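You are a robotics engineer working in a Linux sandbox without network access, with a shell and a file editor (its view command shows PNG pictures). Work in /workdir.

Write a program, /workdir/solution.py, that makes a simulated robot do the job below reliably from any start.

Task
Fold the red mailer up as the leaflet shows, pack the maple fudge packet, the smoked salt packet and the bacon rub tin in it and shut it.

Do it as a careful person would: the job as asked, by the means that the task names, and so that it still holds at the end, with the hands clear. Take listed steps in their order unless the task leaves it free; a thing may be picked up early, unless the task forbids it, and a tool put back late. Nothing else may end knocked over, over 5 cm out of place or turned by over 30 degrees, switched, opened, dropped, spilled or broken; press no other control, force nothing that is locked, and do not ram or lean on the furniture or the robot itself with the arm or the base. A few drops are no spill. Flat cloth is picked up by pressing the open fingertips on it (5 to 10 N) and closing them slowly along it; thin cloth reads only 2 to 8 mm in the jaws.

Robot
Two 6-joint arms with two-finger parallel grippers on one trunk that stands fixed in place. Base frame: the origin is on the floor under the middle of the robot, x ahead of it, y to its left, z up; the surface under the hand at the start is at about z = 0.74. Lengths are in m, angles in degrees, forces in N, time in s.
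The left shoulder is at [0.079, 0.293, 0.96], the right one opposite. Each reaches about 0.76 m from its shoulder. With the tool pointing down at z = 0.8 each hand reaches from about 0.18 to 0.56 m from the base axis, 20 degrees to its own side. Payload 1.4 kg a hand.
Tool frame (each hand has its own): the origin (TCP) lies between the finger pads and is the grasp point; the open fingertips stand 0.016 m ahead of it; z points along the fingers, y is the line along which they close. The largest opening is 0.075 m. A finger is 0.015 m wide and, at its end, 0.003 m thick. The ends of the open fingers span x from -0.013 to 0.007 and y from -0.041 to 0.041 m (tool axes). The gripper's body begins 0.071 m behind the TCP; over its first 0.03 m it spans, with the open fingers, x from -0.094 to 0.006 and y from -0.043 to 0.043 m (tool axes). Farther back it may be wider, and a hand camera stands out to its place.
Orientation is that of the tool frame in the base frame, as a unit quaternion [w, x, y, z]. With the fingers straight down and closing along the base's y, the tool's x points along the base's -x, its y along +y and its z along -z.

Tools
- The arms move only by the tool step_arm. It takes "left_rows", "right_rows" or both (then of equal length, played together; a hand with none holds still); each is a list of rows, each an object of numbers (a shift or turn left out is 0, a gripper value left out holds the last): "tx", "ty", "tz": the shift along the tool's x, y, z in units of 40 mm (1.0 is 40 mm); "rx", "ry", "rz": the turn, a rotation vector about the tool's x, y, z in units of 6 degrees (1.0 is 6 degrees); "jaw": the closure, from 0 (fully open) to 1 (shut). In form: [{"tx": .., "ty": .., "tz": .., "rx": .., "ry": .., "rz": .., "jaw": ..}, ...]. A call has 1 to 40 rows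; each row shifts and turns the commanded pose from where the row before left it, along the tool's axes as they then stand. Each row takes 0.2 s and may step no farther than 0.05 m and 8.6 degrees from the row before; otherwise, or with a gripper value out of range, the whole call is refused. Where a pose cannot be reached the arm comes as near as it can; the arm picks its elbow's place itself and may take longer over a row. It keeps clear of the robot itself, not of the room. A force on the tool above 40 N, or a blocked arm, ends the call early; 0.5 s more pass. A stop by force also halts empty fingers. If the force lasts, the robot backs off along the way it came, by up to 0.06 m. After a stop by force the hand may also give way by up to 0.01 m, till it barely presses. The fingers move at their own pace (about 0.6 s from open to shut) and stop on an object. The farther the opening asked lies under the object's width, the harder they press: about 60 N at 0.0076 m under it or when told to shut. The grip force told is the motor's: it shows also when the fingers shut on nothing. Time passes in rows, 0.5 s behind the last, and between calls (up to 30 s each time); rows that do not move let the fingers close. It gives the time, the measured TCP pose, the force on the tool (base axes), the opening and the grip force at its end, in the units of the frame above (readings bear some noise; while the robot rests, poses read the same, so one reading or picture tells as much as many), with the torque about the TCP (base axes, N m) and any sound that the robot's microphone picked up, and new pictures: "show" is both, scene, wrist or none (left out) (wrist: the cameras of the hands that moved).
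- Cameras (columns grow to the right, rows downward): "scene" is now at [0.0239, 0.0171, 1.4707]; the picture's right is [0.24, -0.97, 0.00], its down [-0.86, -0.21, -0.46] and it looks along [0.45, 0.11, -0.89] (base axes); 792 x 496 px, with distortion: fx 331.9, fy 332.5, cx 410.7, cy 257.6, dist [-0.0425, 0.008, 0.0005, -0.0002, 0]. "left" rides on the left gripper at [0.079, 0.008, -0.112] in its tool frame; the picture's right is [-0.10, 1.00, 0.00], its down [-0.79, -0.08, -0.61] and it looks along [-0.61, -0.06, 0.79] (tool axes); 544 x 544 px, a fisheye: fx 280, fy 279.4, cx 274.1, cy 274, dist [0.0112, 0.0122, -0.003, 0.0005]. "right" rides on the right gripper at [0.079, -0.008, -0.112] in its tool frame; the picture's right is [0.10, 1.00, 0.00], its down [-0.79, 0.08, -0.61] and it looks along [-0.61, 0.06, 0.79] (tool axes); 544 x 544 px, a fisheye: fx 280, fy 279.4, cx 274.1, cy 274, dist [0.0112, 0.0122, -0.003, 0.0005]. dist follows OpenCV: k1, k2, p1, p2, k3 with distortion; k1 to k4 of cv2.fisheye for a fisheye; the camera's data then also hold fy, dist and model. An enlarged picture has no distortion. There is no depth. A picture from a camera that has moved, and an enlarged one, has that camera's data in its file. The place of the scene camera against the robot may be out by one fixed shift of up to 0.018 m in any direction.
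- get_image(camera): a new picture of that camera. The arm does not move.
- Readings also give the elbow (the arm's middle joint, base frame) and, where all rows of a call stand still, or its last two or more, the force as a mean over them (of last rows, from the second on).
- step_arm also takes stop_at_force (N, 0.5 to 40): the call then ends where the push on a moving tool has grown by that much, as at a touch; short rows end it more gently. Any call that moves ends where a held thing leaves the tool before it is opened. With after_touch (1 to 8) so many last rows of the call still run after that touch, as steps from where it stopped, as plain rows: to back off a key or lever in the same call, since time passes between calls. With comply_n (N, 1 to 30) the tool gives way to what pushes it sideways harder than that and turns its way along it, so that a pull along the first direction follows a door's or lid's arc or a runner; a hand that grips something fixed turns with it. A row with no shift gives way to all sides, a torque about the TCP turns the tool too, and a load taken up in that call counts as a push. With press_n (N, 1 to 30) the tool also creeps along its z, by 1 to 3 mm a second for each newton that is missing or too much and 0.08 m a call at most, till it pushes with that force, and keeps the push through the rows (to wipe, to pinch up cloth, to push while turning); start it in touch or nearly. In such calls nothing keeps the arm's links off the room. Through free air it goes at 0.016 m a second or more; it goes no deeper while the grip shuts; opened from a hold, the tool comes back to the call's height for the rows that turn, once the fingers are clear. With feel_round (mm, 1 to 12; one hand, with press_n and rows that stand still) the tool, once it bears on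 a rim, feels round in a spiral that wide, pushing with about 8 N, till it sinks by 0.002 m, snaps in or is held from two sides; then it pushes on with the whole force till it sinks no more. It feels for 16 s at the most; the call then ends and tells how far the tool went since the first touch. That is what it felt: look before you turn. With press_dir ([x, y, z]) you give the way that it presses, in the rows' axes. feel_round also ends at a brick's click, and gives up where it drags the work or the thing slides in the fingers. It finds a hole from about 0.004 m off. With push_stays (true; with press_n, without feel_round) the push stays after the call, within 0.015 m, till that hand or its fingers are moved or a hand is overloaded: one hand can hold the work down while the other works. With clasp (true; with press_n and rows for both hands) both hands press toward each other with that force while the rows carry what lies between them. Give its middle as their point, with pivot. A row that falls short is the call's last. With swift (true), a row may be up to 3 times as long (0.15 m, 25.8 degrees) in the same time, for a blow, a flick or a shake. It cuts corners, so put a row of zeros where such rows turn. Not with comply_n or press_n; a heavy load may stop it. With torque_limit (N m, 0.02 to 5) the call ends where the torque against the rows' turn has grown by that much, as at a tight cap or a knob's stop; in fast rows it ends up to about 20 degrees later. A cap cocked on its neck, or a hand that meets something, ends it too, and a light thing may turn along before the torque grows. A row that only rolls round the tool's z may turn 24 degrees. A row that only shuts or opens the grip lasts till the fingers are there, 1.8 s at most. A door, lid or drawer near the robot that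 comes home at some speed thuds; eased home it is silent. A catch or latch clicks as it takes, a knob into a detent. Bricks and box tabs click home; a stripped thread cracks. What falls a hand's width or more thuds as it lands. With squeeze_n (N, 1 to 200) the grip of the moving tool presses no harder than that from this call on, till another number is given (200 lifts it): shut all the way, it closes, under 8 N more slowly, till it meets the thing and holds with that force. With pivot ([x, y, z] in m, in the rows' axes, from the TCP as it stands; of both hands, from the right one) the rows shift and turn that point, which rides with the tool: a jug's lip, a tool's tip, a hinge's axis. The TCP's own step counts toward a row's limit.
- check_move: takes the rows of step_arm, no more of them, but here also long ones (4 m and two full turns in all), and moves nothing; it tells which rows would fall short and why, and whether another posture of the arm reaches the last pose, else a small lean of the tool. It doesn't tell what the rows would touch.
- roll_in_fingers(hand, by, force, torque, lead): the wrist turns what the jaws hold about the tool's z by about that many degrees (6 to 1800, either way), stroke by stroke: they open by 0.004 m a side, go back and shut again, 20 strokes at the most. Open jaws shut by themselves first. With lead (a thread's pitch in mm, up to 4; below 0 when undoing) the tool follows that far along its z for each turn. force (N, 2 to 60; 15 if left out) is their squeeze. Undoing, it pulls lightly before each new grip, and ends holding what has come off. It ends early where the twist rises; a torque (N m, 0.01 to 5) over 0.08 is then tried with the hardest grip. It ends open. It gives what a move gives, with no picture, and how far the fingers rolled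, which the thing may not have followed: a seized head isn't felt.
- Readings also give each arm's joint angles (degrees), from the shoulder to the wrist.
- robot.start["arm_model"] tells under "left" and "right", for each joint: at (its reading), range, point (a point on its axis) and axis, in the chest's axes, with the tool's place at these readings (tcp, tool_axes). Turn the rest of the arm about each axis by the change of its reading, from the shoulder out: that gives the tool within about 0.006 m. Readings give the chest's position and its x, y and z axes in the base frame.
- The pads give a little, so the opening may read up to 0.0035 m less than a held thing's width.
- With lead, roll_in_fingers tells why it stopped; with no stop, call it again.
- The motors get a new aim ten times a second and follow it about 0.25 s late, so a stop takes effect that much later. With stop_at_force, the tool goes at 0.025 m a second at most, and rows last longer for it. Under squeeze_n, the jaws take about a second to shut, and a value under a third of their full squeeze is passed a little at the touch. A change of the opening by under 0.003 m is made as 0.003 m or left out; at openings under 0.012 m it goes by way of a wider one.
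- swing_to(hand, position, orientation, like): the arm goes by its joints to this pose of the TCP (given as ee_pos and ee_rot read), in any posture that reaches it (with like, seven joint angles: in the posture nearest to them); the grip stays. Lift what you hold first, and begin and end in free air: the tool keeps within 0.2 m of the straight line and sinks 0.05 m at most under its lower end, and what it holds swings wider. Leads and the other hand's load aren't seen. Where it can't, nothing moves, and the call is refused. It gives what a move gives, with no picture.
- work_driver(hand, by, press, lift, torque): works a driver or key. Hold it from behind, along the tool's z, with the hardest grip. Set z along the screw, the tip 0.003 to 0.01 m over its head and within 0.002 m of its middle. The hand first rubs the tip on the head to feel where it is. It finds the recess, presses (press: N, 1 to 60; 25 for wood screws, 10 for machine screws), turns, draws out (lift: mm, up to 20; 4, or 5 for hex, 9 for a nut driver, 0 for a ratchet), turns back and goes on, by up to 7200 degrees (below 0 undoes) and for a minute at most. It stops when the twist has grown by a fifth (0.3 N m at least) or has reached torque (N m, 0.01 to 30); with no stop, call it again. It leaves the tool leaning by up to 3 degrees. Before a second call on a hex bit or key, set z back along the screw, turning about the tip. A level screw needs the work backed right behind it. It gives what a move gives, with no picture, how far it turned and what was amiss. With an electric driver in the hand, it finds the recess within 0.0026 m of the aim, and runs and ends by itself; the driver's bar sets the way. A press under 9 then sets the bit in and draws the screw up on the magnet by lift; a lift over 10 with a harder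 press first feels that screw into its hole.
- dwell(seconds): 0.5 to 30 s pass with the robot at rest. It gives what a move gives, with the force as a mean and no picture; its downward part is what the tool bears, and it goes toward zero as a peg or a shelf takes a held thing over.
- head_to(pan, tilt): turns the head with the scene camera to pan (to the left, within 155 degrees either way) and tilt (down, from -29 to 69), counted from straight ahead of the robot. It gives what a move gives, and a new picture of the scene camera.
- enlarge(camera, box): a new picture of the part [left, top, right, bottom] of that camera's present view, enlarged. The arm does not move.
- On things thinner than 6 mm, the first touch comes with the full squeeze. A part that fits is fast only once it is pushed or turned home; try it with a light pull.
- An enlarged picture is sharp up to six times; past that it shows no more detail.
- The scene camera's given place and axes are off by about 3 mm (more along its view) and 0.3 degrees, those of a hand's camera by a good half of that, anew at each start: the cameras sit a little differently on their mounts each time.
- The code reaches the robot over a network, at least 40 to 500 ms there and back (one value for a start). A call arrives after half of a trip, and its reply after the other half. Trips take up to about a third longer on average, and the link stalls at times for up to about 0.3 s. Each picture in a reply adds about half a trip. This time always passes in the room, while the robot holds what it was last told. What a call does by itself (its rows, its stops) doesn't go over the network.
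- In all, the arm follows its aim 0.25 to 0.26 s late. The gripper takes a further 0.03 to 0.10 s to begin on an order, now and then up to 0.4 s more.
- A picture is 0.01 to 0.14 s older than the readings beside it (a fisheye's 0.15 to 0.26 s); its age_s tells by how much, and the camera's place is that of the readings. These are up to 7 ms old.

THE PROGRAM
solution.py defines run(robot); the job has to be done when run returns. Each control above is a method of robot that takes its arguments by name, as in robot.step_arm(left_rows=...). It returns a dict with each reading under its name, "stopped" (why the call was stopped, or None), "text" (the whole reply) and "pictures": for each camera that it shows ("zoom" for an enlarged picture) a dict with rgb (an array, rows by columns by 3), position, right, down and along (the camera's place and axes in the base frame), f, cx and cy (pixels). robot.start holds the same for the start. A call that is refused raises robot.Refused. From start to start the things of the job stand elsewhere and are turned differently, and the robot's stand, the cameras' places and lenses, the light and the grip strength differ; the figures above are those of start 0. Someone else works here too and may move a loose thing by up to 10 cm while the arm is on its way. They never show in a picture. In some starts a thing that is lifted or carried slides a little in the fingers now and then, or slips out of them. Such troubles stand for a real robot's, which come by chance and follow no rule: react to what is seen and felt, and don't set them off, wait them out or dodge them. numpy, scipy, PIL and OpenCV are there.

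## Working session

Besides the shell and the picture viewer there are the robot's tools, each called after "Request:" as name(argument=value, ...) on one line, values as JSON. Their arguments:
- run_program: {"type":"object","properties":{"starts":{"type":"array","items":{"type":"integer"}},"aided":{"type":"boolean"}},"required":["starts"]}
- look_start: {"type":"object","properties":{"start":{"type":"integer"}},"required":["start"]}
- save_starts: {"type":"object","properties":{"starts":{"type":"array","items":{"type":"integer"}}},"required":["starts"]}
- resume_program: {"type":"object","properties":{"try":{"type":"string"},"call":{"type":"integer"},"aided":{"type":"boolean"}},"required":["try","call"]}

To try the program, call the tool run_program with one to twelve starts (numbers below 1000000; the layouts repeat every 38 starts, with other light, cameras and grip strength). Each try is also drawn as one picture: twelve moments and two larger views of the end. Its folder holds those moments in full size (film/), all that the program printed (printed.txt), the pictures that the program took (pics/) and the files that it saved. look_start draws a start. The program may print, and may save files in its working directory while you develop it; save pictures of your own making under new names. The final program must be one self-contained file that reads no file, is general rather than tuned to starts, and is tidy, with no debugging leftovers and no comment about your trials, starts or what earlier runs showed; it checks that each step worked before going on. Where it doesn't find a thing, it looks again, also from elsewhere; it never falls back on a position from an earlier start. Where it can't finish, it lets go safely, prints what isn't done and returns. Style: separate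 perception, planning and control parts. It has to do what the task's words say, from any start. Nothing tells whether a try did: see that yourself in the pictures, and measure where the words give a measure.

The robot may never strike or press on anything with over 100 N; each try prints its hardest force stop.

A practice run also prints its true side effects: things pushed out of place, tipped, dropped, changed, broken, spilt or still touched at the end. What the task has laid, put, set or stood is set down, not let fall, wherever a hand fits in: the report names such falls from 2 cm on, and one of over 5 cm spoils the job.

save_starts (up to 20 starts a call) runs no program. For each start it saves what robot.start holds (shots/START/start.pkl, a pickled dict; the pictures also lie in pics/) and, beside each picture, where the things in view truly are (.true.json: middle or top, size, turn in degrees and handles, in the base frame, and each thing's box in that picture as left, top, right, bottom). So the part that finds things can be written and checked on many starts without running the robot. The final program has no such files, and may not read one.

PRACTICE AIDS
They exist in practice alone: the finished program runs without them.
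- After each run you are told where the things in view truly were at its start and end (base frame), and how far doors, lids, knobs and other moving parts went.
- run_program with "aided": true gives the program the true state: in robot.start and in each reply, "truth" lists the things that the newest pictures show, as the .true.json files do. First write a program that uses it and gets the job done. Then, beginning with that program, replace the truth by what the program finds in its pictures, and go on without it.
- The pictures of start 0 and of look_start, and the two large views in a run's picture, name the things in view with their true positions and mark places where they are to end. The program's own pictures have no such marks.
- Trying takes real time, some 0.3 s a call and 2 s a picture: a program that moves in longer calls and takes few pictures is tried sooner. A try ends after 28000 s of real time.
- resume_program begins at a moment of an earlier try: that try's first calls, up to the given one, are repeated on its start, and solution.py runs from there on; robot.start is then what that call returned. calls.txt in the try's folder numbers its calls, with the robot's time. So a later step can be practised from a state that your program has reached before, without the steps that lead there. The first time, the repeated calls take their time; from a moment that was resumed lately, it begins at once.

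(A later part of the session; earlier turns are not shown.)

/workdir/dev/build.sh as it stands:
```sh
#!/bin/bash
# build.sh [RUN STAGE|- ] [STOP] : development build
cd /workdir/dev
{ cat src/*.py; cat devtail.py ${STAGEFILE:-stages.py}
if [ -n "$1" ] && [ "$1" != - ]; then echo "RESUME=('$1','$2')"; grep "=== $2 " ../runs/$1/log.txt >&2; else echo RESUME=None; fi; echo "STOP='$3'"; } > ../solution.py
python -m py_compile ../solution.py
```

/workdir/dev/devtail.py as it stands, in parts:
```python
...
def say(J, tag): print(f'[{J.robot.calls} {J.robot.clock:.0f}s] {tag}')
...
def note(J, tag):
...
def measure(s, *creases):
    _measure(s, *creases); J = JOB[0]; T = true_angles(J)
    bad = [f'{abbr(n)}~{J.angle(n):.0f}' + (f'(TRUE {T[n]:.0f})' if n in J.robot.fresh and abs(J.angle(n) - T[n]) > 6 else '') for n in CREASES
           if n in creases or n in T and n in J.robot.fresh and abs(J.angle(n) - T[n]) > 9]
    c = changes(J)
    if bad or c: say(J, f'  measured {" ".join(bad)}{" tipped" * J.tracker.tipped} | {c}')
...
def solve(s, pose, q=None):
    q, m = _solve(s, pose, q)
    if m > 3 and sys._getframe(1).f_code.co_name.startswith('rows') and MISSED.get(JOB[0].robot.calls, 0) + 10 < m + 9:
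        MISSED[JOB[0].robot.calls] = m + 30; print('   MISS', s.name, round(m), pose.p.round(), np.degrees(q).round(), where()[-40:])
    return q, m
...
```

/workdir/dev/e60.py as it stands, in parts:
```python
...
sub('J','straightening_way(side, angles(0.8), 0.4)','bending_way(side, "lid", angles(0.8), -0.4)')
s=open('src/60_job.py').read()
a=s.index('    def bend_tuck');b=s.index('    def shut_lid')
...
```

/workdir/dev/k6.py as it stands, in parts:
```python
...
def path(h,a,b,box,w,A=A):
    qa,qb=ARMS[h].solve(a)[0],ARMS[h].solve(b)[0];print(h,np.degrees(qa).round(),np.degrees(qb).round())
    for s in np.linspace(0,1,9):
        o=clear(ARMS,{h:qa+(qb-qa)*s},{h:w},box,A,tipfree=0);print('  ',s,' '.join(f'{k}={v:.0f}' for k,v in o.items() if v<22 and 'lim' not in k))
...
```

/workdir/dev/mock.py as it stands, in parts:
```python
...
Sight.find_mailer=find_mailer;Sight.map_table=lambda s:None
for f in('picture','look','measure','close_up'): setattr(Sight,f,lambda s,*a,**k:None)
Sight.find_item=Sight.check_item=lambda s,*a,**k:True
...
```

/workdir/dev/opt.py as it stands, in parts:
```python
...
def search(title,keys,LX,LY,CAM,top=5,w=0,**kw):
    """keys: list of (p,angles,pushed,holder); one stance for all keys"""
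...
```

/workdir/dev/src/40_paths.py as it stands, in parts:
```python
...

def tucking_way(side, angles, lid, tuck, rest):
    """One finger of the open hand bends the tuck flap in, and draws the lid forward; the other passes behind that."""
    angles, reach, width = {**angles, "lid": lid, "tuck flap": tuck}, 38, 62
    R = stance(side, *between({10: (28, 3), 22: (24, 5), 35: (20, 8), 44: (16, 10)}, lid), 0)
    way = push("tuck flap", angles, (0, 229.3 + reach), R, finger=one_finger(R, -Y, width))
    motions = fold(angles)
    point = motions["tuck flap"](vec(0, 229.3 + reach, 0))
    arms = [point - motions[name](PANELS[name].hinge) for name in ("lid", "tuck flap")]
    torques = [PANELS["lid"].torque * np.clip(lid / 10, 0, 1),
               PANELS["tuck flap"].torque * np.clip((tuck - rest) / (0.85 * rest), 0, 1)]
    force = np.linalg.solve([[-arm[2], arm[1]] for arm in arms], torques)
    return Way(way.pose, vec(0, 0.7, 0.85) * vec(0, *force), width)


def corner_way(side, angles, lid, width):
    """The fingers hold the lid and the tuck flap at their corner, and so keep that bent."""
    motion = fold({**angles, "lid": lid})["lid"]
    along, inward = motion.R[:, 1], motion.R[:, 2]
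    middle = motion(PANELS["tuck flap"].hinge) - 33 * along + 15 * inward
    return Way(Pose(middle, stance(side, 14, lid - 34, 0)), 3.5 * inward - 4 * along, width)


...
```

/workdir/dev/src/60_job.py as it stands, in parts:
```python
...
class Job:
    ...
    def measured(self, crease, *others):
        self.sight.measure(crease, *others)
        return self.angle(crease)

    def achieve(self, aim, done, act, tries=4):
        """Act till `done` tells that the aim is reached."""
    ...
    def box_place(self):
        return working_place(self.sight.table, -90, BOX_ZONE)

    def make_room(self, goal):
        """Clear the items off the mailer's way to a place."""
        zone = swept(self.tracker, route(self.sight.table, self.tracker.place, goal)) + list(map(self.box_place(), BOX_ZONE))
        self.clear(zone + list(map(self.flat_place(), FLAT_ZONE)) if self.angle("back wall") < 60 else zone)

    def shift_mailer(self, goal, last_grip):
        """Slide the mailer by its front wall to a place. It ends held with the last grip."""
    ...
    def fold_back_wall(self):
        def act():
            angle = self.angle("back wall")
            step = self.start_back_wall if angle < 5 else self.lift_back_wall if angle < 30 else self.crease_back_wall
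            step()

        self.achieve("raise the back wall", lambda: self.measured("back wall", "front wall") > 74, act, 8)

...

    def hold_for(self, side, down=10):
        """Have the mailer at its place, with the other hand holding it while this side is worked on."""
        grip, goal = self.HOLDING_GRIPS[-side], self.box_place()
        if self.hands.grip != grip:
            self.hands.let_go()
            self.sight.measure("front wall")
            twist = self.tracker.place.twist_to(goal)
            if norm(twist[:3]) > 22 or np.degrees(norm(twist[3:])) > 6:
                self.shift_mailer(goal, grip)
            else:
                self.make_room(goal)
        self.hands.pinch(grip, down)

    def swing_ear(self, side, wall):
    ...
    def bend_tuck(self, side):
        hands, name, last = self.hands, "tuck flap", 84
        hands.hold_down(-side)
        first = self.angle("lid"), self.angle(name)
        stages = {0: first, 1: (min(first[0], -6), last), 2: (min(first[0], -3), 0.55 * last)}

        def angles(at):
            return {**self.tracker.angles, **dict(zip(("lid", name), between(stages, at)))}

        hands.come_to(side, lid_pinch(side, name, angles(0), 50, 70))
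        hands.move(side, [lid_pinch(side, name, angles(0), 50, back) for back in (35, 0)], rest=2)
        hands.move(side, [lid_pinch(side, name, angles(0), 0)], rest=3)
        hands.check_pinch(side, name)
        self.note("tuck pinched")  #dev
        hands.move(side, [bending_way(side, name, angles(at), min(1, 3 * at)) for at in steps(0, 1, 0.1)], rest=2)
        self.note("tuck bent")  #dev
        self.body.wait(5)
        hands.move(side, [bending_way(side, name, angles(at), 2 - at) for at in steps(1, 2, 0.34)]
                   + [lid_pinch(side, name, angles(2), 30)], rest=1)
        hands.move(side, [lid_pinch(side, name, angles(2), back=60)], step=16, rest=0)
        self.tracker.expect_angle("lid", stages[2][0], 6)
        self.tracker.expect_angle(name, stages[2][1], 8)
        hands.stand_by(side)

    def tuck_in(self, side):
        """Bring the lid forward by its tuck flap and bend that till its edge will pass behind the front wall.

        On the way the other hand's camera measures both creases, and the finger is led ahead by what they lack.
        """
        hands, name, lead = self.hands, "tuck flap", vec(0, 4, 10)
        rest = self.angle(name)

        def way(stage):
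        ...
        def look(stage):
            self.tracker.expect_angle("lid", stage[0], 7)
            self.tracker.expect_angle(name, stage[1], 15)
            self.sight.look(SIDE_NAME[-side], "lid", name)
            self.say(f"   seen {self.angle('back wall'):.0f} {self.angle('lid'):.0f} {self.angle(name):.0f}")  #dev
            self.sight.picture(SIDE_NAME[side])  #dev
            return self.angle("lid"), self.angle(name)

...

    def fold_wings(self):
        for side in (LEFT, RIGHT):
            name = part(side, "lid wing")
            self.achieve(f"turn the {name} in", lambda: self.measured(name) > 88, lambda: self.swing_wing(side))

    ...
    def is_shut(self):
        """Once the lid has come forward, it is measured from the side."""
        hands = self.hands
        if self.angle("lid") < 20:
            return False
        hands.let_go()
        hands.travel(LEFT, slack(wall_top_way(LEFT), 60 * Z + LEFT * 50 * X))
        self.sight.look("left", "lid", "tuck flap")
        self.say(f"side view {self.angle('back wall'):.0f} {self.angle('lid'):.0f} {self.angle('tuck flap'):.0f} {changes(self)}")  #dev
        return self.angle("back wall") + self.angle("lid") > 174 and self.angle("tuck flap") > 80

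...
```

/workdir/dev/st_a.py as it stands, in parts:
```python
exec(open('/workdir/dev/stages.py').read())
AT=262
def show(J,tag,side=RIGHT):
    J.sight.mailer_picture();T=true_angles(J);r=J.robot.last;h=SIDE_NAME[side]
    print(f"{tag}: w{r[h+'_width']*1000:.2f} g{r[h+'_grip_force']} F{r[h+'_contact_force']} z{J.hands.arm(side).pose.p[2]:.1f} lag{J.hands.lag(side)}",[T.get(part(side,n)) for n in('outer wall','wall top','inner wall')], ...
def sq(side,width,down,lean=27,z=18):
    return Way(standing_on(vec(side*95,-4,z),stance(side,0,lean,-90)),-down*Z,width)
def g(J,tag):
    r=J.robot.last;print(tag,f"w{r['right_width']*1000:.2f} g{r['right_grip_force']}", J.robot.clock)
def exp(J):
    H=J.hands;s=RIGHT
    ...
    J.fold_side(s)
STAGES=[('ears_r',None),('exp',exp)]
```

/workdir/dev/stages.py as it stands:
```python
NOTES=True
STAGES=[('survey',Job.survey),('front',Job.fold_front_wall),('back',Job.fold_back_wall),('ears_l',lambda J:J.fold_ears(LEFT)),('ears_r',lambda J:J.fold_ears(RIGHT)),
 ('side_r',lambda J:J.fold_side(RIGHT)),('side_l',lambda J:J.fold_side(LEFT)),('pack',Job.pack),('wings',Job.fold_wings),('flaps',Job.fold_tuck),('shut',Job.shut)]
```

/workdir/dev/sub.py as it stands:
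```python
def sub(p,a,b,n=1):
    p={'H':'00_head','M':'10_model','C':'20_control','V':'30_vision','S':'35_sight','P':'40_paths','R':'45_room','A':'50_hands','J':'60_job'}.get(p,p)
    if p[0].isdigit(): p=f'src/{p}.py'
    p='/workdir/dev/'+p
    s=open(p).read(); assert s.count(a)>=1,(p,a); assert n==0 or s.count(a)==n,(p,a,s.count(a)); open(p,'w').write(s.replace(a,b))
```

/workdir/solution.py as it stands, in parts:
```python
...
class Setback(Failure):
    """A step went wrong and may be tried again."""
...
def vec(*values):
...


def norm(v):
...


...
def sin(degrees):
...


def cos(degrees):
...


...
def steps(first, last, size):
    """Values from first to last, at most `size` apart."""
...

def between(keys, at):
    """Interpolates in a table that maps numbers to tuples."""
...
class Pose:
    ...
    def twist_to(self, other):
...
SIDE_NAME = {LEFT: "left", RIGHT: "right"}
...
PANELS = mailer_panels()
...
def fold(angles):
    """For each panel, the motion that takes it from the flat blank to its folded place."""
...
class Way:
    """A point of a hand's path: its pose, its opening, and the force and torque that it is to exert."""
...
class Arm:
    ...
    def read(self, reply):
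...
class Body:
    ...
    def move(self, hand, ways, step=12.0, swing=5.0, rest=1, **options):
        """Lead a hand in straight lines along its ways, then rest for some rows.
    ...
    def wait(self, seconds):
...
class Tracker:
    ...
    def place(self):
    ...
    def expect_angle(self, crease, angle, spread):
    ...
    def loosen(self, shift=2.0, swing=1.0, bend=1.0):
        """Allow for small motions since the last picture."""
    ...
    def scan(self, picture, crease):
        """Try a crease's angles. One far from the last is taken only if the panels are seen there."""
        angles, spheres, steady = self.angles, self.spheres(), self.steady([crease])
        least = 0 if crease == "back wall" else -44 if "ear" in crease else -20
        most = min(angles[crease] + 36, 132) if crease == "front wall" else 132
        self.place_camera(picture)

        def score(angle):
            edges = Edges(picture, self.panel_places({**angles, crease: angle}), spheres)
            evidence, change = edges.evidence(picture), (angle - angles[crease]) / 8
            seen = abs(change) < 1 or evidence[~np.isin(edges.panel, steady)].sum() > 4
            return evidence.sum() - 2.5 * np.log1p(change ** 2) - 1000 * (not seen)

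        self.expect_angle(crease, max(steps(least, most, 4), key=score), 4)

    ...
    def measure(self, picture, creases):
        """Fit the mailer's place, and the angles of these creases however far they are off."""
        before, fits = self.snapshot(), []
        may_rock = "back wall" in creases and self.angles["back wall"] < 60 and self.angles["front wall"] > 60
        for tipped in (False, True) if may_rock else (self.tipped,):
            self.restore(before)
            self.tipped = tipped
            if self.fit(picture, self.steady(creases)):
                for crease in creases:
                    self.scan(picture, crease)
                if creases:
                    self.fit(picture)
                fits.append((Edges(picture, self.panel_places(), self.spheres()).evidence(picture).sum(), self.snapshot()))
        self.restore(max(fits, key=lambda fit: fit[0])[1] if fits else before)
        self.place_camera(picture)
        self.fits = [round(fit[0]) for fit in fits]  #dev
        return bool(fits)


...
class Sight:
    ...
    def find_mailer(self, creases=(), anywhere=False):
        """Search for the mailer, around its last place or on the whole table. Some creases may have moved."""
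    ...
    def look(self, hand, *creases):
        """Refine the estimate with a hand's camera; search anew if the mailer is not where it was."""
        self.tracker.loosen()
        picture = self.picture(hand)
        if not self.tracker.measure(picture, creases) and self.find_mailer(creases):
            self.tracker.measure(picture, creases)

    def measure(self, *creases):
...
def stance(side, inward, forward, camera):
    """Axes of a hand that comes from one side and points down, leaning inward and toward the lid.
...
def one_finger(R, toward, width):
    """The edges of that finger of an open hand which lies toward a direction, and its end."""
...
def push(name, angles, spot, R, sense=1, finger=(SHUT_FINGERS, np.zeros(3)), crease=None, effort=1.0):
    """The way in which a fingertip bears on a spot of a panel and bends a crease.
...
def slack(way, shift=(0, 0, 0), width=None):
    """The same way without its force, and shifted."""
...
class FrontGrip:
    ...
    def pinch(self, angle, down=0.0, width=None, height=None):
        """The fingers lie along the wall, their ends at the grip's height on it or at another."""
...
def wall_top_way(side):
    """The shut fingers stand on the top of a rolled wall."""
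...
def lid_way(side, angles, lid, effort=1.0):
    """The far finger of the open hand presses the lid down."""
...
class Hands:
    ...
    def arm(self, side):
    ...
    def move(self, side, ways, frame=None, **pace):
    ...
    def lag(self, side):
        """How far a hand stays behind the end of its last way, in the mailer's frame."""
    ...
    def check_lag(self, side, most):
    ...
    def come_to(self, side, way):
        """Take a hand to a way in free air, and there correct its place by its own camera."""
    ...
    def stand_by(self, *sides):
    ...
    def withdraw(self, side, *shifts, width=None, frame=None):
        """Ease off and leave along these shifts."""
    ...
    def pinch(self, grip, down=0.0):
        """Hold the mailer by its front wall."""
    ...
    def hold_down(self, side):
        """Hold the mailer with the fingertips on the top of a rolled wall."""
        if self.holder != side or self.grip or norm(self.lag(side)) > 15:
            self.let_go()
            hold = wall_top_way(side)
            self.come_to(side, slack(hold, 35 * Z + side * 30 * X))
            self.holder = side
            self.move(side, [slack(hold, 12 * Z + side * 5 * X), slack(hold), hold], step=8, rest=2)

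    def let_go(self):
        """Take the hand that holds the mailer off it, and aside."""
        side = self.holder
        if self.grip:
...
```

```bash
cd /workdir/dev; python - <<'E'
from sub import sub
sub('P','''def tucking_way(side, angles, lid, tuck, rest):
    """One finger of the open hand bends the tuck flap in, and draws the lid forward; the other passes behind that."""
    angles, reach, width = {**angles, "lid": lid, "tuck flap": tuck}, 38, 62
    R = stance(side, *between({10: (28, 3), 22: (24, 5), 35: (20, 8), 44: (16, 10)}, lid), 0)
    way = push("tuck flap", angles, (0, 229.3 + reach), R, finger=one_finger(R, -Y, width))
    motions = fold(angles)
    point = motions["tuck flap"](vec(0, 229.3 + reach, 0))
    arms = [point - motions[name](PANELS[name].hinge) for name in ("lid", "tuck flap")]
    torques = [PANELS["lid"].torque * np.clip(lid / 10, 0, 1),
               PANELS["tuck flap"].torque * np.clip((tuck - rest) / (0.85 * rest), 0, 1)]
    force = np.linalg.solve([[-arm[2], arm[1]] for arm in arms], torques)
    return Way(way.pose, vec(0, 0.7, 0.85) * vec(0, *force), width)
''','''def tucking_way(side, at_rest, lid, tuck):
    """One finger of the open hand bends the tuck flap in and draws the lid forward; the other passes behind that."""
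    bent, spot, width = {"lid": lid, "tuck flap": tuck}, PANELS["tuck flap"].hinge + 38 * Y, 62
    R = stance(side, *between({10: (28, 3), 22: (24, 5), 35: (20, 8), 44: (16, 10)}, lid), 0)
    way = push("tuck flap", {**at_rest, **bent}, spot[:2], R, finger=one_finger(R, -Y, width))
    motions = fold({**at_rest, **bent})
    levers = [motions["tuck flap"](spot) - motions[name](PANELS[name].hinge) for name in bent]
    torques = [PANELS[name].torque * np.clip((angle - at_rest[name]) / max(0.85 * at_rest[name], 20), -1, 1)
               for name, angle in bent.items()]
    force = np.linalg.solve([[-lever[2], lever[1]] for lever in levers], torques)
    return Way(way.pose, vec(0, 0.7, 0.6) * vec(0, *force), width)
''')
s=open('src/60_job.py').read()
a=s.index('    def tuck_in(self, side):');b=s.index('    def fold_wings(self):')
s=s[:a]+'''    def grip_corner(self, side):
        """Bend the tuck flap in and close the hand on its corner with the lid. Tell the opening that holds it."""
        hands, at_rest = self.hands, self.tracker.angles
        lid, tuck = at_rest["lid"], at_rest["tuck flap"]
        stages = [(lid, tuck)] + [stage for stage in ((22, 75), (35, 96)) if stage[0] > lid and stage[1] > tuck] + [(43, 116)]
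        ways = [tucking_way(side, at_rest, *between(dict(enumerate(stages)), at)) for at in steps(0, len(stages) - 1, 0.125)]
        behind = vec(0, cos(lid + tuck), sin(lid + tuck))
        hands.come_to(side, slack(ways[0], 15 * behind + 12 * Z + side * 110 * X))
        hands.move(side, [slack(ways[0], 12 * behind), ways[0]], step=10, rest=0)
        for k in range(1, len(ways) - 8, 8):  #dev
            hands.move(side, ways[k:k + 8], step=8, rest=2); self.note("tucking")  #dev
        ways = ways[-8:]  #dev
        hands.move(side, ways, step=8, rest=2)
        self.note("tucked")  #dev
        for width in WIDTHS:
            hands.move(side, [corner_way(side, at_rest, 44, width)], step=4, rest=4, squeeze_n=200)
            self.tracker.expect_angle("lid", 44, 8)
            self.tracker.expect_angle("tuck flap", 112, 15)
            self.note(f"corner {hands.arm(side).width:.1f}")  #dev
            seen = self.sight.look(SIDE_NAME[-side], "lid", "tuck flap")
            self.say(f"   seen {seen} {self.angle('back wall'):.0f} {self.angle('lid'):.0f} {self.angle('tuck flap'):.0f}")  #dev
            if self.angle("tuck flap") > 106:
                return width
        raise Setback("the tuck flap does not bend far enough")

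    def shut_lid(self, side):
        hands = self.hands
        self.hold_down(-side)
        width, angles = self.grip_corner(side), {**self.tracker.angles, "back wall": 90}
        hands.move(side, [corner_way(side, angles, lid, width) for lid in steps(44, 58, 4)], step=8, rest=2)  #dev
        self.note("carried")  #dev
        hands.move(side, [corner_way(side, angles, lid, width) for lid in steps(58, 72, 4)], step=8, rest=2)
        self.note("carried")  #dev
        hands.check_lag(side, 22)
        hands.move(side, [lid_way(side, angles, 73, 1.2)], step=5, rest=2)
        self.note("released")  #dev
        hands.check_lag(side, 25)
        hands.move(side, [lid_way(side, angles, lid, 1.5) for lid in steps(73, 90, 5)] + [lid_way(side, angles, 90, 2.5)],
                   step=8, rest=2)
        self.note("down")  #dev
        self.body.wait(8)
        for name in ("lid", "tuck flap"):
            self.tracker.expect_angle(name, 90, 3)
        hands.withdraw(side, 60 * Z)
        hands.stand_by(side)

'''+s[b:]
open('src/60_job.py','w').write(s)
sub('J','''        self.sight.look("left", "lid", "tuck flap")
        self.say(f"side view''','''        for guess in ((self.angle("lid"), self.angle("tuck flap")), (22, 75), (55, 45)):
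            for name, angle in zip(("lid", "tuck flap"), guess):
                self.tracker.expect_angle(name, angle, 5)
            if self.sight.look("left", "lid", "tuck flap"):
                break
        else:
            raise Setback("the lid is not to be seen")
        self.say(f"side view''')
sub('S','''        """Refine the estimate with a hand's camera; search anew if the mailer is not where it was."""
        self.tracker.loosen()
        picture = self.picture(hand)
        if not self.tracker.measure(picture, creases) and self.find_mailer(creases):
            self.tracker.measure(picture, creases)
''','''        """Refine the estimate with a hand's camera; search anew if the mailer is not where it was. Tell if it is seen."""
        self.tracker.loosen()
        picture = self.picture(hand)
        return self.tracker.measure(picture, creases) or self.find_mailer(creases) and self.tracker.measure(picture, creases)
''')
sub('V','''        most = min(angles[crease] + 36, 132) if crease == "front wall" else 132
''','''        most = min(angles[crease] + (36 if crease == "front wall" else 44), 132)
''')
sub('V','''self.angles["back wall"] < 60 and self.angles["front wall"] > 60''','''3 < self.angles["back wall"] < 60''')
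sub('J','''self.measured("back wall", "front wall") > 74''','''self.measured("back wall") > 74''')
sub('J','''    def hold_for(self, side, down=10):
        """Have the mailer at its place, with the other hand holding it while this side is worked on."""
        grip, goal = self.HOLDING_GRIPS[-side], self.box_place()
        if self.hands.grip != grip:
            self.hands.let_go()
            self.sight.measure("front wall")
            twist = self.tracker.place.twist_to(goal)
            if norm(twist[:3]) > 22 or np.degrees(norm(twist[3:])) > 6:
                self.shift_mailer(goal, grip)
            else:
                self.make_room(goal)
        self.hands.pinch(grip, down)
''','''    def bring_to_place(self, grip):
        """See to it that the mailer stands at its place, with room around it."""
        goal = self.box_place()
        self.hands.let_go()
        self.sight.measure()
        twist = self.tracker.place.twist_to(goal)
        if norm(twist[:3]) > 22 or np.degrees(norm(twist[3:])) > 6:
            self.shift_mailer(goal, grip)
        else:
            self.make_room(goal)

    def hold_for(self, side, down=10):
        """Hold the mailer by its front wall with the other hand, while this side is worked on."""
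        grip = self.HOLDING_GRIPS[-side]
        if self.hands.grip != grip:
            self.bring_to_place(grip)
        self.hands.pinch(grip, down)

    def hold_down(self, side):
        """Hold the mailer by the top of a rolled wall, which leaves the lid's way free."""
        hands = self.hands
        if hands.holder != side or hands.grip or norm(hands.lag(side)) > 15:
            if self.angle("lid") < 12:
                self.bring_to_place(self.HOLDING_GRIPS[side])
            hands.hold_down(side)
''')
sub('J','hands.hold_down(-side)\n        first','self.hold_down(-side)\n        first')
sub('A','''        if self.holder != side or self.grip or norm(self.lag(side)) > 15:
            self.let_go()
            hold = wall_top_way(side)
            self.come_to(side, slack(hold, 35 * Z + side * 30 * X))
            self.holder = side
            self.move(side, [slack(hold, 12 * Z + side * 5 * X), slack(hold), hold], step=8, rest=2)
''','''        hold = wall_top_way(side)
        self.let_go()
        self.come_to(side, slack(hold, 35 * Z + side * 30 * X))
        self.holder = side
        self.move(side, [slack(hold, 12 * Z + side * 5 * X), slack(hold), hold], step=8, rest=2)
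        print('   hold_down', self.lag(side))  #dev
        self.check_lag(side, 20)
''')
E
cat >> devtail.py <<'E'

def startno(): return int(re.search(r'start(\d+)', os.path.basename(os.getcwd())).group(1))
E
python - <<'E'
import re
p='/workdir/dev/build.sh';s=open(p).read()
s=s.replace('''echo "RESUME=('$1','$2')"; grep "=== $2 " ../runs/$1/log.txt >&2;''','''if [ ${#1} = 3 ]; then echo "RESUME=('$1_start%d'%startno(),'$2')"; else echo "RESUME=('$1','$2')"; fi; grep "=== $2 " ../runs/$1*/log.txt | cut -c9- | tr '\\n' ' ' >&2;''')
open(p,'w').write(s)
E
cp stages.py st_a.py; echo "WIDTHS=(34,28,22)" >> st_a.py; STAGEFILE=st_a.py ./build.sh 064 flaps; tail -3 ../solution.py
```

```text
WIDTHS=(34,28,22)
RESUME=('064_start%d'%startno(),'flaps')
STOP=''
064_start474/log.txt:=== flaps call 428 064_start475/log.txt:=== flaps call 473 064_start480/log.txt:=== flaps call 399 064_start481/log.txt:=== flaps call 429 064_start482/log.txt:=== flaps call 476 064_start483/log.txt:=== flaps call 430 064_start484/log.txt:=== flaps call 461 064_start485/log.txt:=== flaps call 419 064_start486/log.txt:=== flaps call 600 064_start487/log.txt:=== flaps call 421 064_start488/log.txt:=== flaps call 414 
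```

```bash
cd /workdir/dev; python - <<'E'
from sub import sub
sub('J','''        self.achieve("raise the back wall", lambda: self.measured("back wall") > 74, act, 8)
''','''        def is_up():
            unsure = ["front wall"] if self.angle("back wall") < 5 else []
            return self.measured("back wall", *unsure) > 74

        self.achieve("raise the back wall", is_up, act, 8)
''')
E
echo "WIDTHS=(34,28,22)" > mock_extra.py; sed -i "s/^for f in('picture','look','measure','close_up'): setattr(Sight,f,lambda s,\*a,\*\*k:None)/for f in('picture','look','measure','close_up'): setattr(Sight,f,lambda s,*a,**k:True)/" mock.py; python mock.py 18 2>&1 | tail -12; STAGEFILE=st_a.py ./build.sh 064 flaps 2>/dev/null
```

```text
   journey left 2 -2 [21. 17.]
   journey left 1 -2 [ 43. 170.]
[224 682s] turn the left lid wing in
[235 715s] turn the right lid wing in
   journey left 1 -1 [170.  12.]
[249 755s] bend the tuck flap
   journey left 1 -2 [ 26. 170.]
   hold_down [0. 0. 0.]
[262 801s] shut the lid
[268 820s]    seen True 88 44 112
[278 852s] side view 88 90 90 
end 279 calls 855s cpu 9
```

Request:
resume_program(try="064_start484", call=461, aided=true)

```text
start 484: the program ran to its end; ended at 1024 s after 44 calls; force stops 0; side effects: none; picture: runs/065_start484/film.png
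truly, at the start (base frame, m): red mailer middle [0.381, 0.172, 0.741], turned -102.0 degrees; maple fudge packet middle [0.426, 0.437, 0.749], turned 9.0 degrees; red mailer inside top [0.385, 0.171, 0.743], turned -102.0 degrees; smoked salt packet middle [0.227, 0.345, 0.749], turned 52.0 degrees; bacon rub tin middle [0.32, -0.311, 0.749], turned 60.0 degrees; red mailer right front ear middle [0.271, 0.072, 0.741], turned to -0.0 degrees (shut 90.0, open 0.0); red mailer right wall top middle [0.347, 0.01, 0.741], turned to 0.0 degrees (shut 90.0, open 0.0); red mailer right inner wall middle [0.34, -0.023, 0.741], turned to 0.0 degrees (shut 90.0, open 0.0); red mailer right outer wall middle [0.354, 0.045, 0.741], turned to -0.0 degrees (shut 90.0, open 0.0); red mailer left front ear middle [0.321, 0.307, 0.741], turned to -0.0 degrees (shut 90.0, open 0.0); red mailer left outer wall middle [0.408, 0.299, 0.741], turned to -0.0 degrees (shut 90.0, open 0.0); red mailer left wall top middle [0.415, 0.333, 0.741], turned to 0.0 degrees (shut 90.0, open 0.0); red mailer front wall middle [0.295, 0.19, 0.741], turned to 0.0 degrees (shut 90.0, open 0.0); red mailer left inner wall middle [0.422, 0.367, 0.741], turned to 0.0 degrees (shut 90.0, open 0.0); red mailer right back ear middle [0.441, 0.037, 0.741], turned to 0.0 degrees (shut 90.0, open 0.0); red mailer left back ear middle [0.49, 0.271, 0.741], turned to 0.0 degrees (shut 90.0, open 0.0)
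truly, at the end (base frame, m): large drip ring middle [0.279, -0.524, 0.746], turned -90.0 degrees; pan support middle [0.459, -0.531, 0.767], turned -90.0 degrees; chrome bezel middle [0.319, -0.674, 0.744], turned -90.0 degrees; red mailer left wall top middle [0.404, 0.093, 0.804], turned to 92.2 degrees (shut 90.0, open 0.0); red mailer left front ear middle [0.372, 0.095, 0.772], turned to 89.5 degrees (shut 90.0, open 0.0); large flame cap middle [0.404, -0.671, 0.747], turned -90.0 degrees; red mailer right wall top middle [0.395, -0.097, 0.805], turned to 86.9 degrees (shut 90.0, open 0.0); red mailer left outer wall middle [0.404, 0.097, 0.773], turned to 89.6 degrees (shut 90.0, open 0.0); red mailer left inner wall middle [0.404, 0.09, 0.773], turned to 87.2 degrees (shut 90.0, open 0.0); red mailer right front ear middle [0.363, -0.095, 0.772], turned to 89.5 degrees (shut 90.0, open 0.0); red mailer left lid wing middle [0.405, 0.084, 0.779], turned to 93.0 degrees (shut 90.0, open 0.0); red mailer right outer wall middle [0.395, -0.1, 0.773], turned to 89.6 degrees (shut 90.0, open 0.0); red mailer right inner wall middle [0.395, -0.093, 0.774], turned to 92.4 degrees (shut 90.0, open 0.0); red mailer right lid wing middle [0.397, -0.087, 0.779], turned to 94.1 degrees (shut 90.0, open 0.0); copper coil middle [0.279, 0.719, 0.757], turned -90.0 degrees; coil rest middle [0.279, 0.719, 0.747], turned -90.0 degrees
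truly, parts that move: red mailer right front ear turns from 90 (shut) to 0 (open) degrees: -0 at the start, -19.7 to 162.6 on the way, 89.5 at the end; red mailer right wall top turns from 90 (shut) to 0 (open) degrees: 0 at the start, -0.1 to 96.4 on the way, 86.9 at the end; red mailer right inner wall turns from 90 (shut) to 0 (open) degrees: 0 at the start, -0.1 to 109.4 on the way, 92.4 at the end; red mailer right outer wall turns from 90 (shut) to 0 (open) degrees: -0 at the start, -0 to 90.4 on the way, 89.6 at the end; red mailer left front ear turns from 90 (shut) to 0 (open) degrees: -0 at the start, -19.7 to 162.7 on the way, 89.5 at the end; red mailer left outer wall turns from 90 (shut) to 0 (open) degrees: -0 at the start, -0.2 to 90.4 on the way, 89.6 at the end; red mailer left wall top turns from 90 (shut) to 0 (open) degrees: 0 at the start, -0.5 to 93.1 on the way, 92.2 at the end; red mailer front wall turns from 90 (shut) to 0 (open) degrees: 0 at the start, 0 to 145.1 on the way, 89.4 at the end
```

Request:
resume_program(try="064_start488", call=414, aided=true)

```text
start 488: the program ran to its end; ended at 1004 s after 38 calls; force stops 3, the hardest at 40 N; side effects: none; picture: runs/066_start488/film.png
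truly, at the start (base frame, m): red mailer middle [0.349, -0.097, 0.741], turned -82.0 degrees; maple fudge packet middle [0.483, 0.086, 0.749], turned -172.0 degrees; red mailer inside top [0.353, -0.097, 0.743], turned -82.0 degrees; smoked salt packet middle [0.604, 0.186, 0.749], turned -141.0 degrees; bacon rub tin middle [0.37, -0.419, 0.749], turned -3.0 degrees; red mailer right wall top middle [0.372, -0.261, 0.741], turned to 0.0 degrees (shut 90.0, open 0.0); red mailer right inner wall middle [0.377, -0.295, 0.741], turned to 0.0 degrees (shut 90.0, open 0.0); copper coil middle [0.279, 0.519, 0.757], turned -90.0 degrees; red mailer right outer wall middle [0.368, -0.226, 0.741], turned to -0.0 degrees (shut 90.0, open 0.0); red mailer right back ear middle [0.452, -0.204, 0.741], turned to 0.0 degrees (shut 90.0, open 0.0); coil carrier middle [0.464, 0.519, 0.752], turned -78.0 degrees; red mailer right front ear middle [0.28, -0.228, 0.741], turned to -0.0 degrees (shut 90.0, open 0.0); red mailer right lid wing middle [0.538, -0.182, 0.741], turned to 0.0 degrees (shut 90.0, open 0.0); red mailer back wall middle [0.437, -0.085, 0.741], turned to -0.0 degrees (shut 90.0, open 0.0); red mailer front wall middle [0.263, -0.11, 0.741], turned to 0.0 degrees (shut 90.0, open 0.0); cooling fan middle [0.509, 0.664, 0.748], turned -84.0 degrees
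truly, at the end (base frame, m): copper coil middle [0.279, 0.519, 0.757], turned -90.0 degrees; coil rest middle [0.279, 0.519, 0.747], turned -90.0 degrees; coil carrier middle [0.464, 0.519, 0.752], turned -78.0 degrees; red mailer right wall top middle [0.391, -0.097, 0.805], turned to 87.4 degrees (shut 90.0, open 0.0); red mailer left wall top middle [0.389, 0.093, 0.805], turned to 88.0 degrees (shut 90.0, open 0.0); red mailer right front ear middle [0.359, -0.098, 0.772], turned to 89.5 degrees (shut 90.0, open 0.0); red mailer right outer wall middle [0.391, -0.101, 0.773], turned to 89.6 degrees (shut 90.0, open 0.0); red mailer left front ear middle [0.358, 0.093, 0.772], turned to 89.5 degrees (shut 90.0, open 0.0); red mailer right inner wall middle [0.391, -0.094, 0.774], turned to 91.9 degrees (shut 90.0, open 0.0); red mailer left outer wall middle [0.389, 0.096, 0.773], turned to 89.6 degrees (shut 90.0, open 0.0); red mailer right lid wing middle [0.392, -0.087, 0.779], turned to 94.6 degrees (shut 90.0, open 0.0); red mailer left inner wall middle [0.39, 0.089, 0.774], turned to 91.3 degrees (shut 90.0, open 0.0); red mailer left lid wing middle [0.391, 0.083, 0.779], turned to 94.5 degrees (shut 90.0, open 0.0); large drip ring middle [0.279, -0.724, 0.746], turned -90.0 degrees; cooling fan middle [0.509, 0.664, 0.748], turned -84.0 degrees; pan support middle [0.459, -0.731, 0.767], turned -90.0 degrees
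truly, parts that move: red mailer right wall top turns from 90 (shut) to 0 (open) degrees: 0 at the start, -0.1 to 96.5 on the way, 87.4 at the end; red mailer right inner wall turns from 90 (shut) to 0 (open) degrees: 0 at the start, 0 to 109.1 on the way, 91.9 at the end; red mailer right outer wall turns from 90 (shut) to 0 (open) degrees: -0 at the start, -0 to 90.4 on the way, 89.6 at the end; red mailer right back ear turns from 90 (shut) to 0 (open) degrees: 0 at the start, -30.3 to 163.9 on the way, 89.5 at the end; red mailer right front ear turns from 90 (shut) to 0 (open) degrees: -0 at the start, -17.2 to 162.8 on the way, 89.5 at the end; red mailer right lid wing turns from 90 (shut) to 0 (open) degrees: 0 at the start, 0 to 163.8 on the way, 94.6 at the end; red mailer back wall turns from 90 (shut) to 0 (open) degrees: -0 at the start, -0.2 to 148.9 on the way, 90.9 at the end; red mailer front wall turns from 90 (shut) to 0 (open) degrees: 0 at the start, 0 to 144.1 on the way, 89.4 at the end
```

```bash
cd /workdir/runs; ls -ld --time-style=full-iso 06[5-9]*; for d in 06[5-9]*; do echo "## $d"; grep -v 'journey' $d/log.txt | cut -c1-130 | sed 's/\[\([0-9]*\) [0-9]*s\]/\1/; s/  */ /g' | head -40; done
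```

```text
drwxr-xr-x 4 agent agent 4096 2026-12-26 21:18:21.460240921 +0000 065_start484
drwxr-xr-x 4 agent agent 4096 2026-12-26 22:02:17.340122547 +0000 066_start488
## 065_start484
461 shut the lid
467 tucking: fw=90 bw=91 l=31 tf=64 lfe=90 lbe=90 low=90 lwt=92 liw=88 llw=96 rfe=90 rbe=90 row=90 rwt=88 riw=92 rlw=94 a
470 tucking: l=48 tf=75 rerr[ 2. -7. -8.]
473 tucked: l=58 tf=84 rerr[ 1. -13. -7.]
476 corner 34.8: tf=103 at[400. -2. -93. 0.] rerr[ 4. -14. -6.]
477 seen True 90 61 100
 STOPPED 478 shut>shut_lid>grip_corner>move>move stopped in row 3 (right hand): the held thing left the tool; the comma [-0.8, 1
482 corner 26.4: tf=125 llw=93 rerr[ 7. -12. -5.]
483 seen True 91 60 123
486 carried: l=75 rerr[ 7. -12. -11.]
489 carried: l=87 rerr[ 8. -11. -11.]
492 released: l=82 tf=97 rerr[ 6. -6. -12.]
495 down: l=91 tf=88
502 side view 92 91 84 
=== shut call 503
505 end real 184 cpu 7: 
## 066_start488
414 shut the lid
420 tucking: fw=90 bw=91 l=25 tf=69 lfe=90 lbe=90 low=90 lwt=88 liw=91 llw=97 rfe=90 rbe=90 row=90 rwt=88 riw=91 rlw=96 a
423 tucking: l=40 tf=86
426 tucked: l=50 tf=108 rerr[ 5. -3. -3.]
429 corner 32.4: tf=130 rerr[ 4. -4. -2.]
430 seen True 90 53 128
433 carried: l=67 rerr[ 8. -5. -6.]
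436 carried: l=81 rerr[ 9. -4. -9.]
439 released: tf=98 rerr[ 3. -7. -11.]
442 down: l=92 tf=88
449 side view 91 90 88 
=== shut call 450
452 end real 206 cpu 7: 
```

```bash
cd /workdir/dev; python - <<'E'
from sub import sub
sub('P','def tucking_way(side, at_rest, lid, tuck):','def tucking_way(side, at_rest, lid, tuck, reach):')
sub('P','hinge + 38 * Y, 62','hinge + reach * Y, 62')
sub('P','{10: (28, 3), 22: (24, 5), 35: (20, 8), 44: (16, 10)}','{10: (28, 3), 20: (24, 4), 32: (20, 6), 40: (16, 7)}')
sub('J','''        stages = [(lid, tuck)] + [stage for stage in ((22, 75), (35, 96)) if stage[0] > lid and stage[1] > tuck] + [(43, 116)]
''','''        stages = [stage for stage in ((20, 75, 38), (32, 96, 38)) if stage[0] > lid and stage[1] > tuck]
        stages = [(lid, tuck, 46)] + stages + [(39, 115, 38)]
''')
sub('J','corner_way(side, at_rest, 44, width)','corner_way(side, at_rest, 39, width)')
sub('J','expect_angle("lid", 44, 8)','expect_angle("lid", 45, 8)')
sub('J','steps(44, 58, 4)','steps(39, 55, 4)')
sub('J','steps(58, 72, 4)','steps(55, 68, 4)')
sub('J','WIDTHS','(33, 27, 21)')
E
echo > mock_extra.py; ./build.sh 064 flaps 2>/dev/null
```

```text
(no output)
```

Request:
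resume_program(try="064_start488", call=414, aided=true)

```text
start 488: the program ran to its end; ended at 1004 s after 38 calls; force stops 0; side effects: none; picture: runs/067_start488/film.png
truly, at the start (base frame, m): red mailer middle [0.349, -0.097, 0.741], turned -82.0 degrees; maple fudge packet middle [0.483, 0.086, 0.749], turned -172.0 degrees; red mailer inside top [0.353, -0.097, 0.743], turned -82.0 degrees; smoked salt packet middle [0.604, 0.186, 0.749], turned -141.0 degrees; bacon rub tin middle [0.37, -0.419, 0.749], turned -3.0 degrees; red mailer right wall top middle [0.372, -0.261, 0.741], turned to 0.0 degrees (shut 90.0, open 0.0); red mailer right inner wall middle [0.377, -0.295, 0.741], turned to 0.0 degrees (shut 90.0, open 0.0); copper coil middle [0.279, 0.519, 0.757], turned -90.0 degrees; red mailer right outer wall middle [0.368, -0.226, 0.741], turned to -0.0 degrees (shut 90.0, open 0.0); red mailer right back ear middle [0.452, -0.204, 0.741], turned to 0.0 degrees (shut 90.0, open 0.0); coil carrier middle [0.464, 0.519, 0.752], turned -78.0 degrees; red mailer right front ear middle [0.28, -0.228, 0.741], turned to -0.0 degrees (shut 90.0, open 0.0); red mailer right lid wing middle [0.538, -0.182, 0.741], turned to 0.0 degrees (shut 90.0, open 0.0); red mailer back wall middle [0.437, -0.085, 0.741], turned to -0.0 degrees (shut 90.0, open 0.0); red mailer front wall middle [0.263, -0.11, 0.741], turned to 0.0 degrees (shut 90.0, open 0.0); cooling fan middle [0.509, 0.664, 0.748], turned -84.0 degrees
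truly, at the end (base frame, m): copper coil middle [0.279, 0.519, 0.757], turned -90.0 degrees; coil rest middle [0.279, 0.519, 0.747], turned -90.0 degrees; coil carrier middle [0.464, 0.519, 0.752], turned -78.0 degrees; red mailer right wall top middle [0.39, -0.097, 0.805], turned to 87.8 degrees (shut 90.0, open 0.0); red mailer left wall top middle [0.389, 0.093, 0.805], turned to 88.0 degrees (shut 90.0, open 0.0); red mailer right front ear middle [0.359, -0.098, 0.772], turned to 89.5 degrees (shut 90.0, open 0.0); red mailer right outer wall middle [0.39, -0.101, 0.773], turned to 89.6 degrees (shut 90.0, open 0.0); red mailer left front ear middle [0.357, 0.093, 0.772], turned to 89.6 degrees (shut 90.0, open 0.0); red mailer right inner wall middle [0.39, -0.094, 0.774], turned to 91.5 degrees (shut 90.0, open 0.0); red mailer left outer wall middle [0.389, 0.096, 0.773], turned to 89.6 degrees (shut 90.0, open 0.0); red mailer right lid wing middle [0.391, -0.087, 0.78], turned to 95.4 degrees (shut 90.0, open 0.0); red mailer left inner wall middle [0.389, 0.089, 0.774], turned to 91.3 degrees (shut 90.0, open 0.0); red mailer left lid wing middle [0.39, 0.083, 0.78], turned to 94.8 degrees (shut 90.0, open 0.0); large drip ring middle [0.279, -0.724, 0.746], turned -90.0 degrees; cooling fan middle [0.509, 0.664, 0.748], turned -84.0 degrees; pan support middle [0.459, -0.731, 0.767], turned -90.0 degrees
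truly, parts that move: red mailer right wall top turns from 90 (shut) to 0 (open) degrees: 0 at the start, 0 to 88 on the way, 87.8 at the end; red mailer right inner wall turns from 90 (shut) to 0 (open) degrees: 0 at the start, 0 to 91.5 on the way, 91.5 at the end; red mailer right outer wall turns from 90 (shut) to 0 (open) degrees: -0 at the start, -0 to 89.6 on the way, 89.6 at the end; red mailer right back ear turns from 90 (shut) to 0 (open) degrees: 0 at the start, 0 to 0 on the way, 0 at the end; red mailer right front ear turns from 90 (shut) to 0 (open) degrees: -0 at the start, -0 to 89.5 on the way, 89.5 at the end; red mailer right lid wing turns from 90 (shut) to 0 (open) degrees: 0 at the start, 0 to 96.3 on the way, 95.4 at the end; red mailer back wall turns from 90 (shut) to 0 (open) degrees: -0 at the start, -0 to 91.2 on the way, 91 at the end; red mailer front wall turns from 90 (shut) to 0 (open) degrees: 0 at the start, 0 to 89.5 on the way, 89.4 at the end
```

```bash
cd /workdir/runs; cat > ../dev/lg.sh <<'E'
#!/bin/bash
# lg.sh DIR [from-regex [to-regex]]
sed -n "/${2:-.}/,/${3:-ZZZZ}/p" /workdir/runs/$1/log.txt | grep -v 'journey' | sed 's/\[\([0-9]*\) [0-9]*s\]/\1/; s/  */ /g; s/\. / /g; s/\.\]/]/g; s/\[ /[/g' | cut -c1-${W:-125}
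E
chmod +x ../dev/lg.sh; ../dev/lg.sh 067_start488;  for s in 475 482 486; do echo "## $s"; ../dev/lg.sh 064_start$s survey '=== front' | head -70; done
```

```text
414 shut the lid
420 tucking: fw=90 bw=91 l=19 tf=76 lfe=90 lbe=90 low=90 lwt=88 liw=91 llw=97 rfe=90 rbe=90 row=90 rwt=88 riw=91 rlw=96 at[39
423 tucking: l=31 tf=102 rerr[4 5 -4]
426 tucked: l=38 tf=120 rerr[4 5 -4]
429 corner 33.5: l=32 tf=140 rerr[3 8 -1]
430 seen True 89 38 135
433 carried: l=54 rerr[6 6 -3]
436 carried: l=67 rerr[6 6 -1]
439 released: l=78 tf=99 rerr[4 -1 -10]
442 down: l=91 tf=88
449 side view 91 92 88 
=== shut call 450
452 end real 218 cpu 6: 
## 475
=== survey call 5
6 measured fw~-2 | at[332 19 -75 0]
6 raise the front wall
10 clear the table
10 park maple fudge packet [482 315 0] 147 -> [428 352 0] 180
24 bite grip -1 32 ease 12
28 bite 1.3 
35 bite 10.2 fw=8
 fit 43 left 0.55 ld_front_wall>raise_front_wall
45 bite 11.0 at[342 21 -74 0]
53 bite 15.8 fw=13 at[347 22 -74 0]
 fit 61 left 0.1 ld_front_wall>raise_front_wall
 fit 62 scene 0.14 ld_front_wall>raise_front_wall
62 bite 44.6 fw=31 at[368 27 -73 0]
71 measured fw~25 | fw=26 at[373 31 -73 0]
71 raise the front wall
75 bite grip -1 32 ease 25
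79 bite 26.0 
87 bite 52.7 fw=52 at[383 38 -73 0]
90 measured fw~51 | 
=== front call 90
## 482
=== survey call 5
6 measured fw~-2 | at[317 -31 -106 0]
6 raise the front wall
10 clear the table
10 park maple fudge packet [514 178 0] 61 -> [428 352 0] 180
24 clear the table
24 park smoked salt packet [339 300 0] 10 -> [524 352 0] 0
38 clear the table
38 park bacon rub tin [543 -249 0] 0 -> [428 -356 0] 90
 check_item failed 40 bacon rub tin right 0.49
56 bite grip 1 -70 ease 11
60 bite -0.6 
67 bite 8.8 fw=8 at[321 -33 -107 0]
75 bite -8.1 fw=12 at[329 -35 -108 0]
82 bite 16.7 fw=18
85 measured fw~15 | 
85 raise the front wall
89 bite grip 1 -70 ease 17
93 bite 16.1 
 STOPPED 97 fold_front_wall>raise_front_wall>bite>move>move stopped in row 12 (right hand): the held thing left the tool; the
 STOPPED 98 fold_front_wall>raise_front_wall>bite>move>move stopped in row 1 (right hand): the held thing left the tool; the 
 fit 103 right 0.03 ld_front_wall>raise_front_wall
105 bite 38.6 fw=42 at[353 -45 -112 0]
113 bite 69.4 fw=67 at[361 -50 -112 0]
116 measured fw~67 | 
=== front call 116
## 486
=== survey call 5
6 measured fw~0 | at[340 10 -165 0]
6 raise the front wall
10 clear the table
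10 park maple fudge packet [412 188 0] 18 -> [428 352 0] 0
24 clear the table
24 park smoked salt packet [312 235 0] 86 -> [536 340 0] 90
38 bite grip 1 -32 ease 17
42 bite -0.2 
49 bite -6.8 at[344 1 -165 0]
56 bite -16.5 at[345 -5 -165 0]
 fit 63 right 0.55 ld_front_wall>raise_front_wall
63 bite -14.5 at[345 -11 -166 0]
 fit 70 right 0.4 ld_front_wall>raise_front_wall
 fit 71 scene 0.33 ld_front_wall>raise_front_wall
71 bite 10.0 at[344 -24 -166 0]
80 measured fw~5 | at[337 -24 -165 0]
80 raise the front wall
84 bite grip 1 -32 ease 19
88 bite -1.2 
95 bite 0.2 
102 bite -0.9 at[338 -30 -166 0]
109 bite -1.2 at[338 -35 -166 0]
116 bite -5.7 at[339 -42 -166 0]
124 measured fw~5 | fw=3 at[339 -48 -167 0]
124 raise the front wall
128 bite grip 1 -32 ease 20
132 bite 1.2 
139 bite -7.8 at[340 -58 -167 0]
 fit 146 right 0.56 ld_front_wall>raise_front_wall
146 bite 6.2 fw=9 at[340 -70 -168 0]
 fit 154 right 0.1 ld_front_wall>raise_front_wall
 fit 155 scene 0.0 ld_front_wall>raise_front_wall
155 bite 19.3 fw=22 at[341 -86 -169 0]
 fit 163 right 0.04 ld_front_wall>raise_front_wall
 fit 164 scene 0.0 ld_front_wall>raise_front_wall
164 bite 56.4 fw=19 at[322 -101 -167 0]
167 measured fw~18 | 
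167 raise the front wall
171 clear the table
171 park bacon rub tin [276 -381 0] 0 -> [440 -416 0] 140
185 bite grip 1 -32 ease 28
189 bite 15.8 
 fit 197 right 0.06 ld_front_wall>raise_front_wall
 fit 198 scene 0.0 ld_front_wall>raise_front_wall
198 bite 44.4 fw=36 at[326 -137 -168 0]
 fit 206 right 0.03 ld_front_wall>raise_front_wall
 fit 207 scene 0.0 ld_front_wall>raise_front_wall
207 bite 62.0 at[329 -128 -170 0]
210 measured fw~34 | 
210 raise the front wall
214 clear the table
214 park bacon rub tin [442 -424 0] 0 -> [500 -416 0] 120
228 bite grip 1 -32 ease 30
232 bite 34.2 
 fit 240 right 0.48 ld_front_wall>raise_front_wall
 fit 241 scene 0.0 ld_front_wall>raise_front_wall
241 bite 62.0 fw=54 at[326 -146 -169 0]
244 measured fw~53 | 
=== front call 244
```

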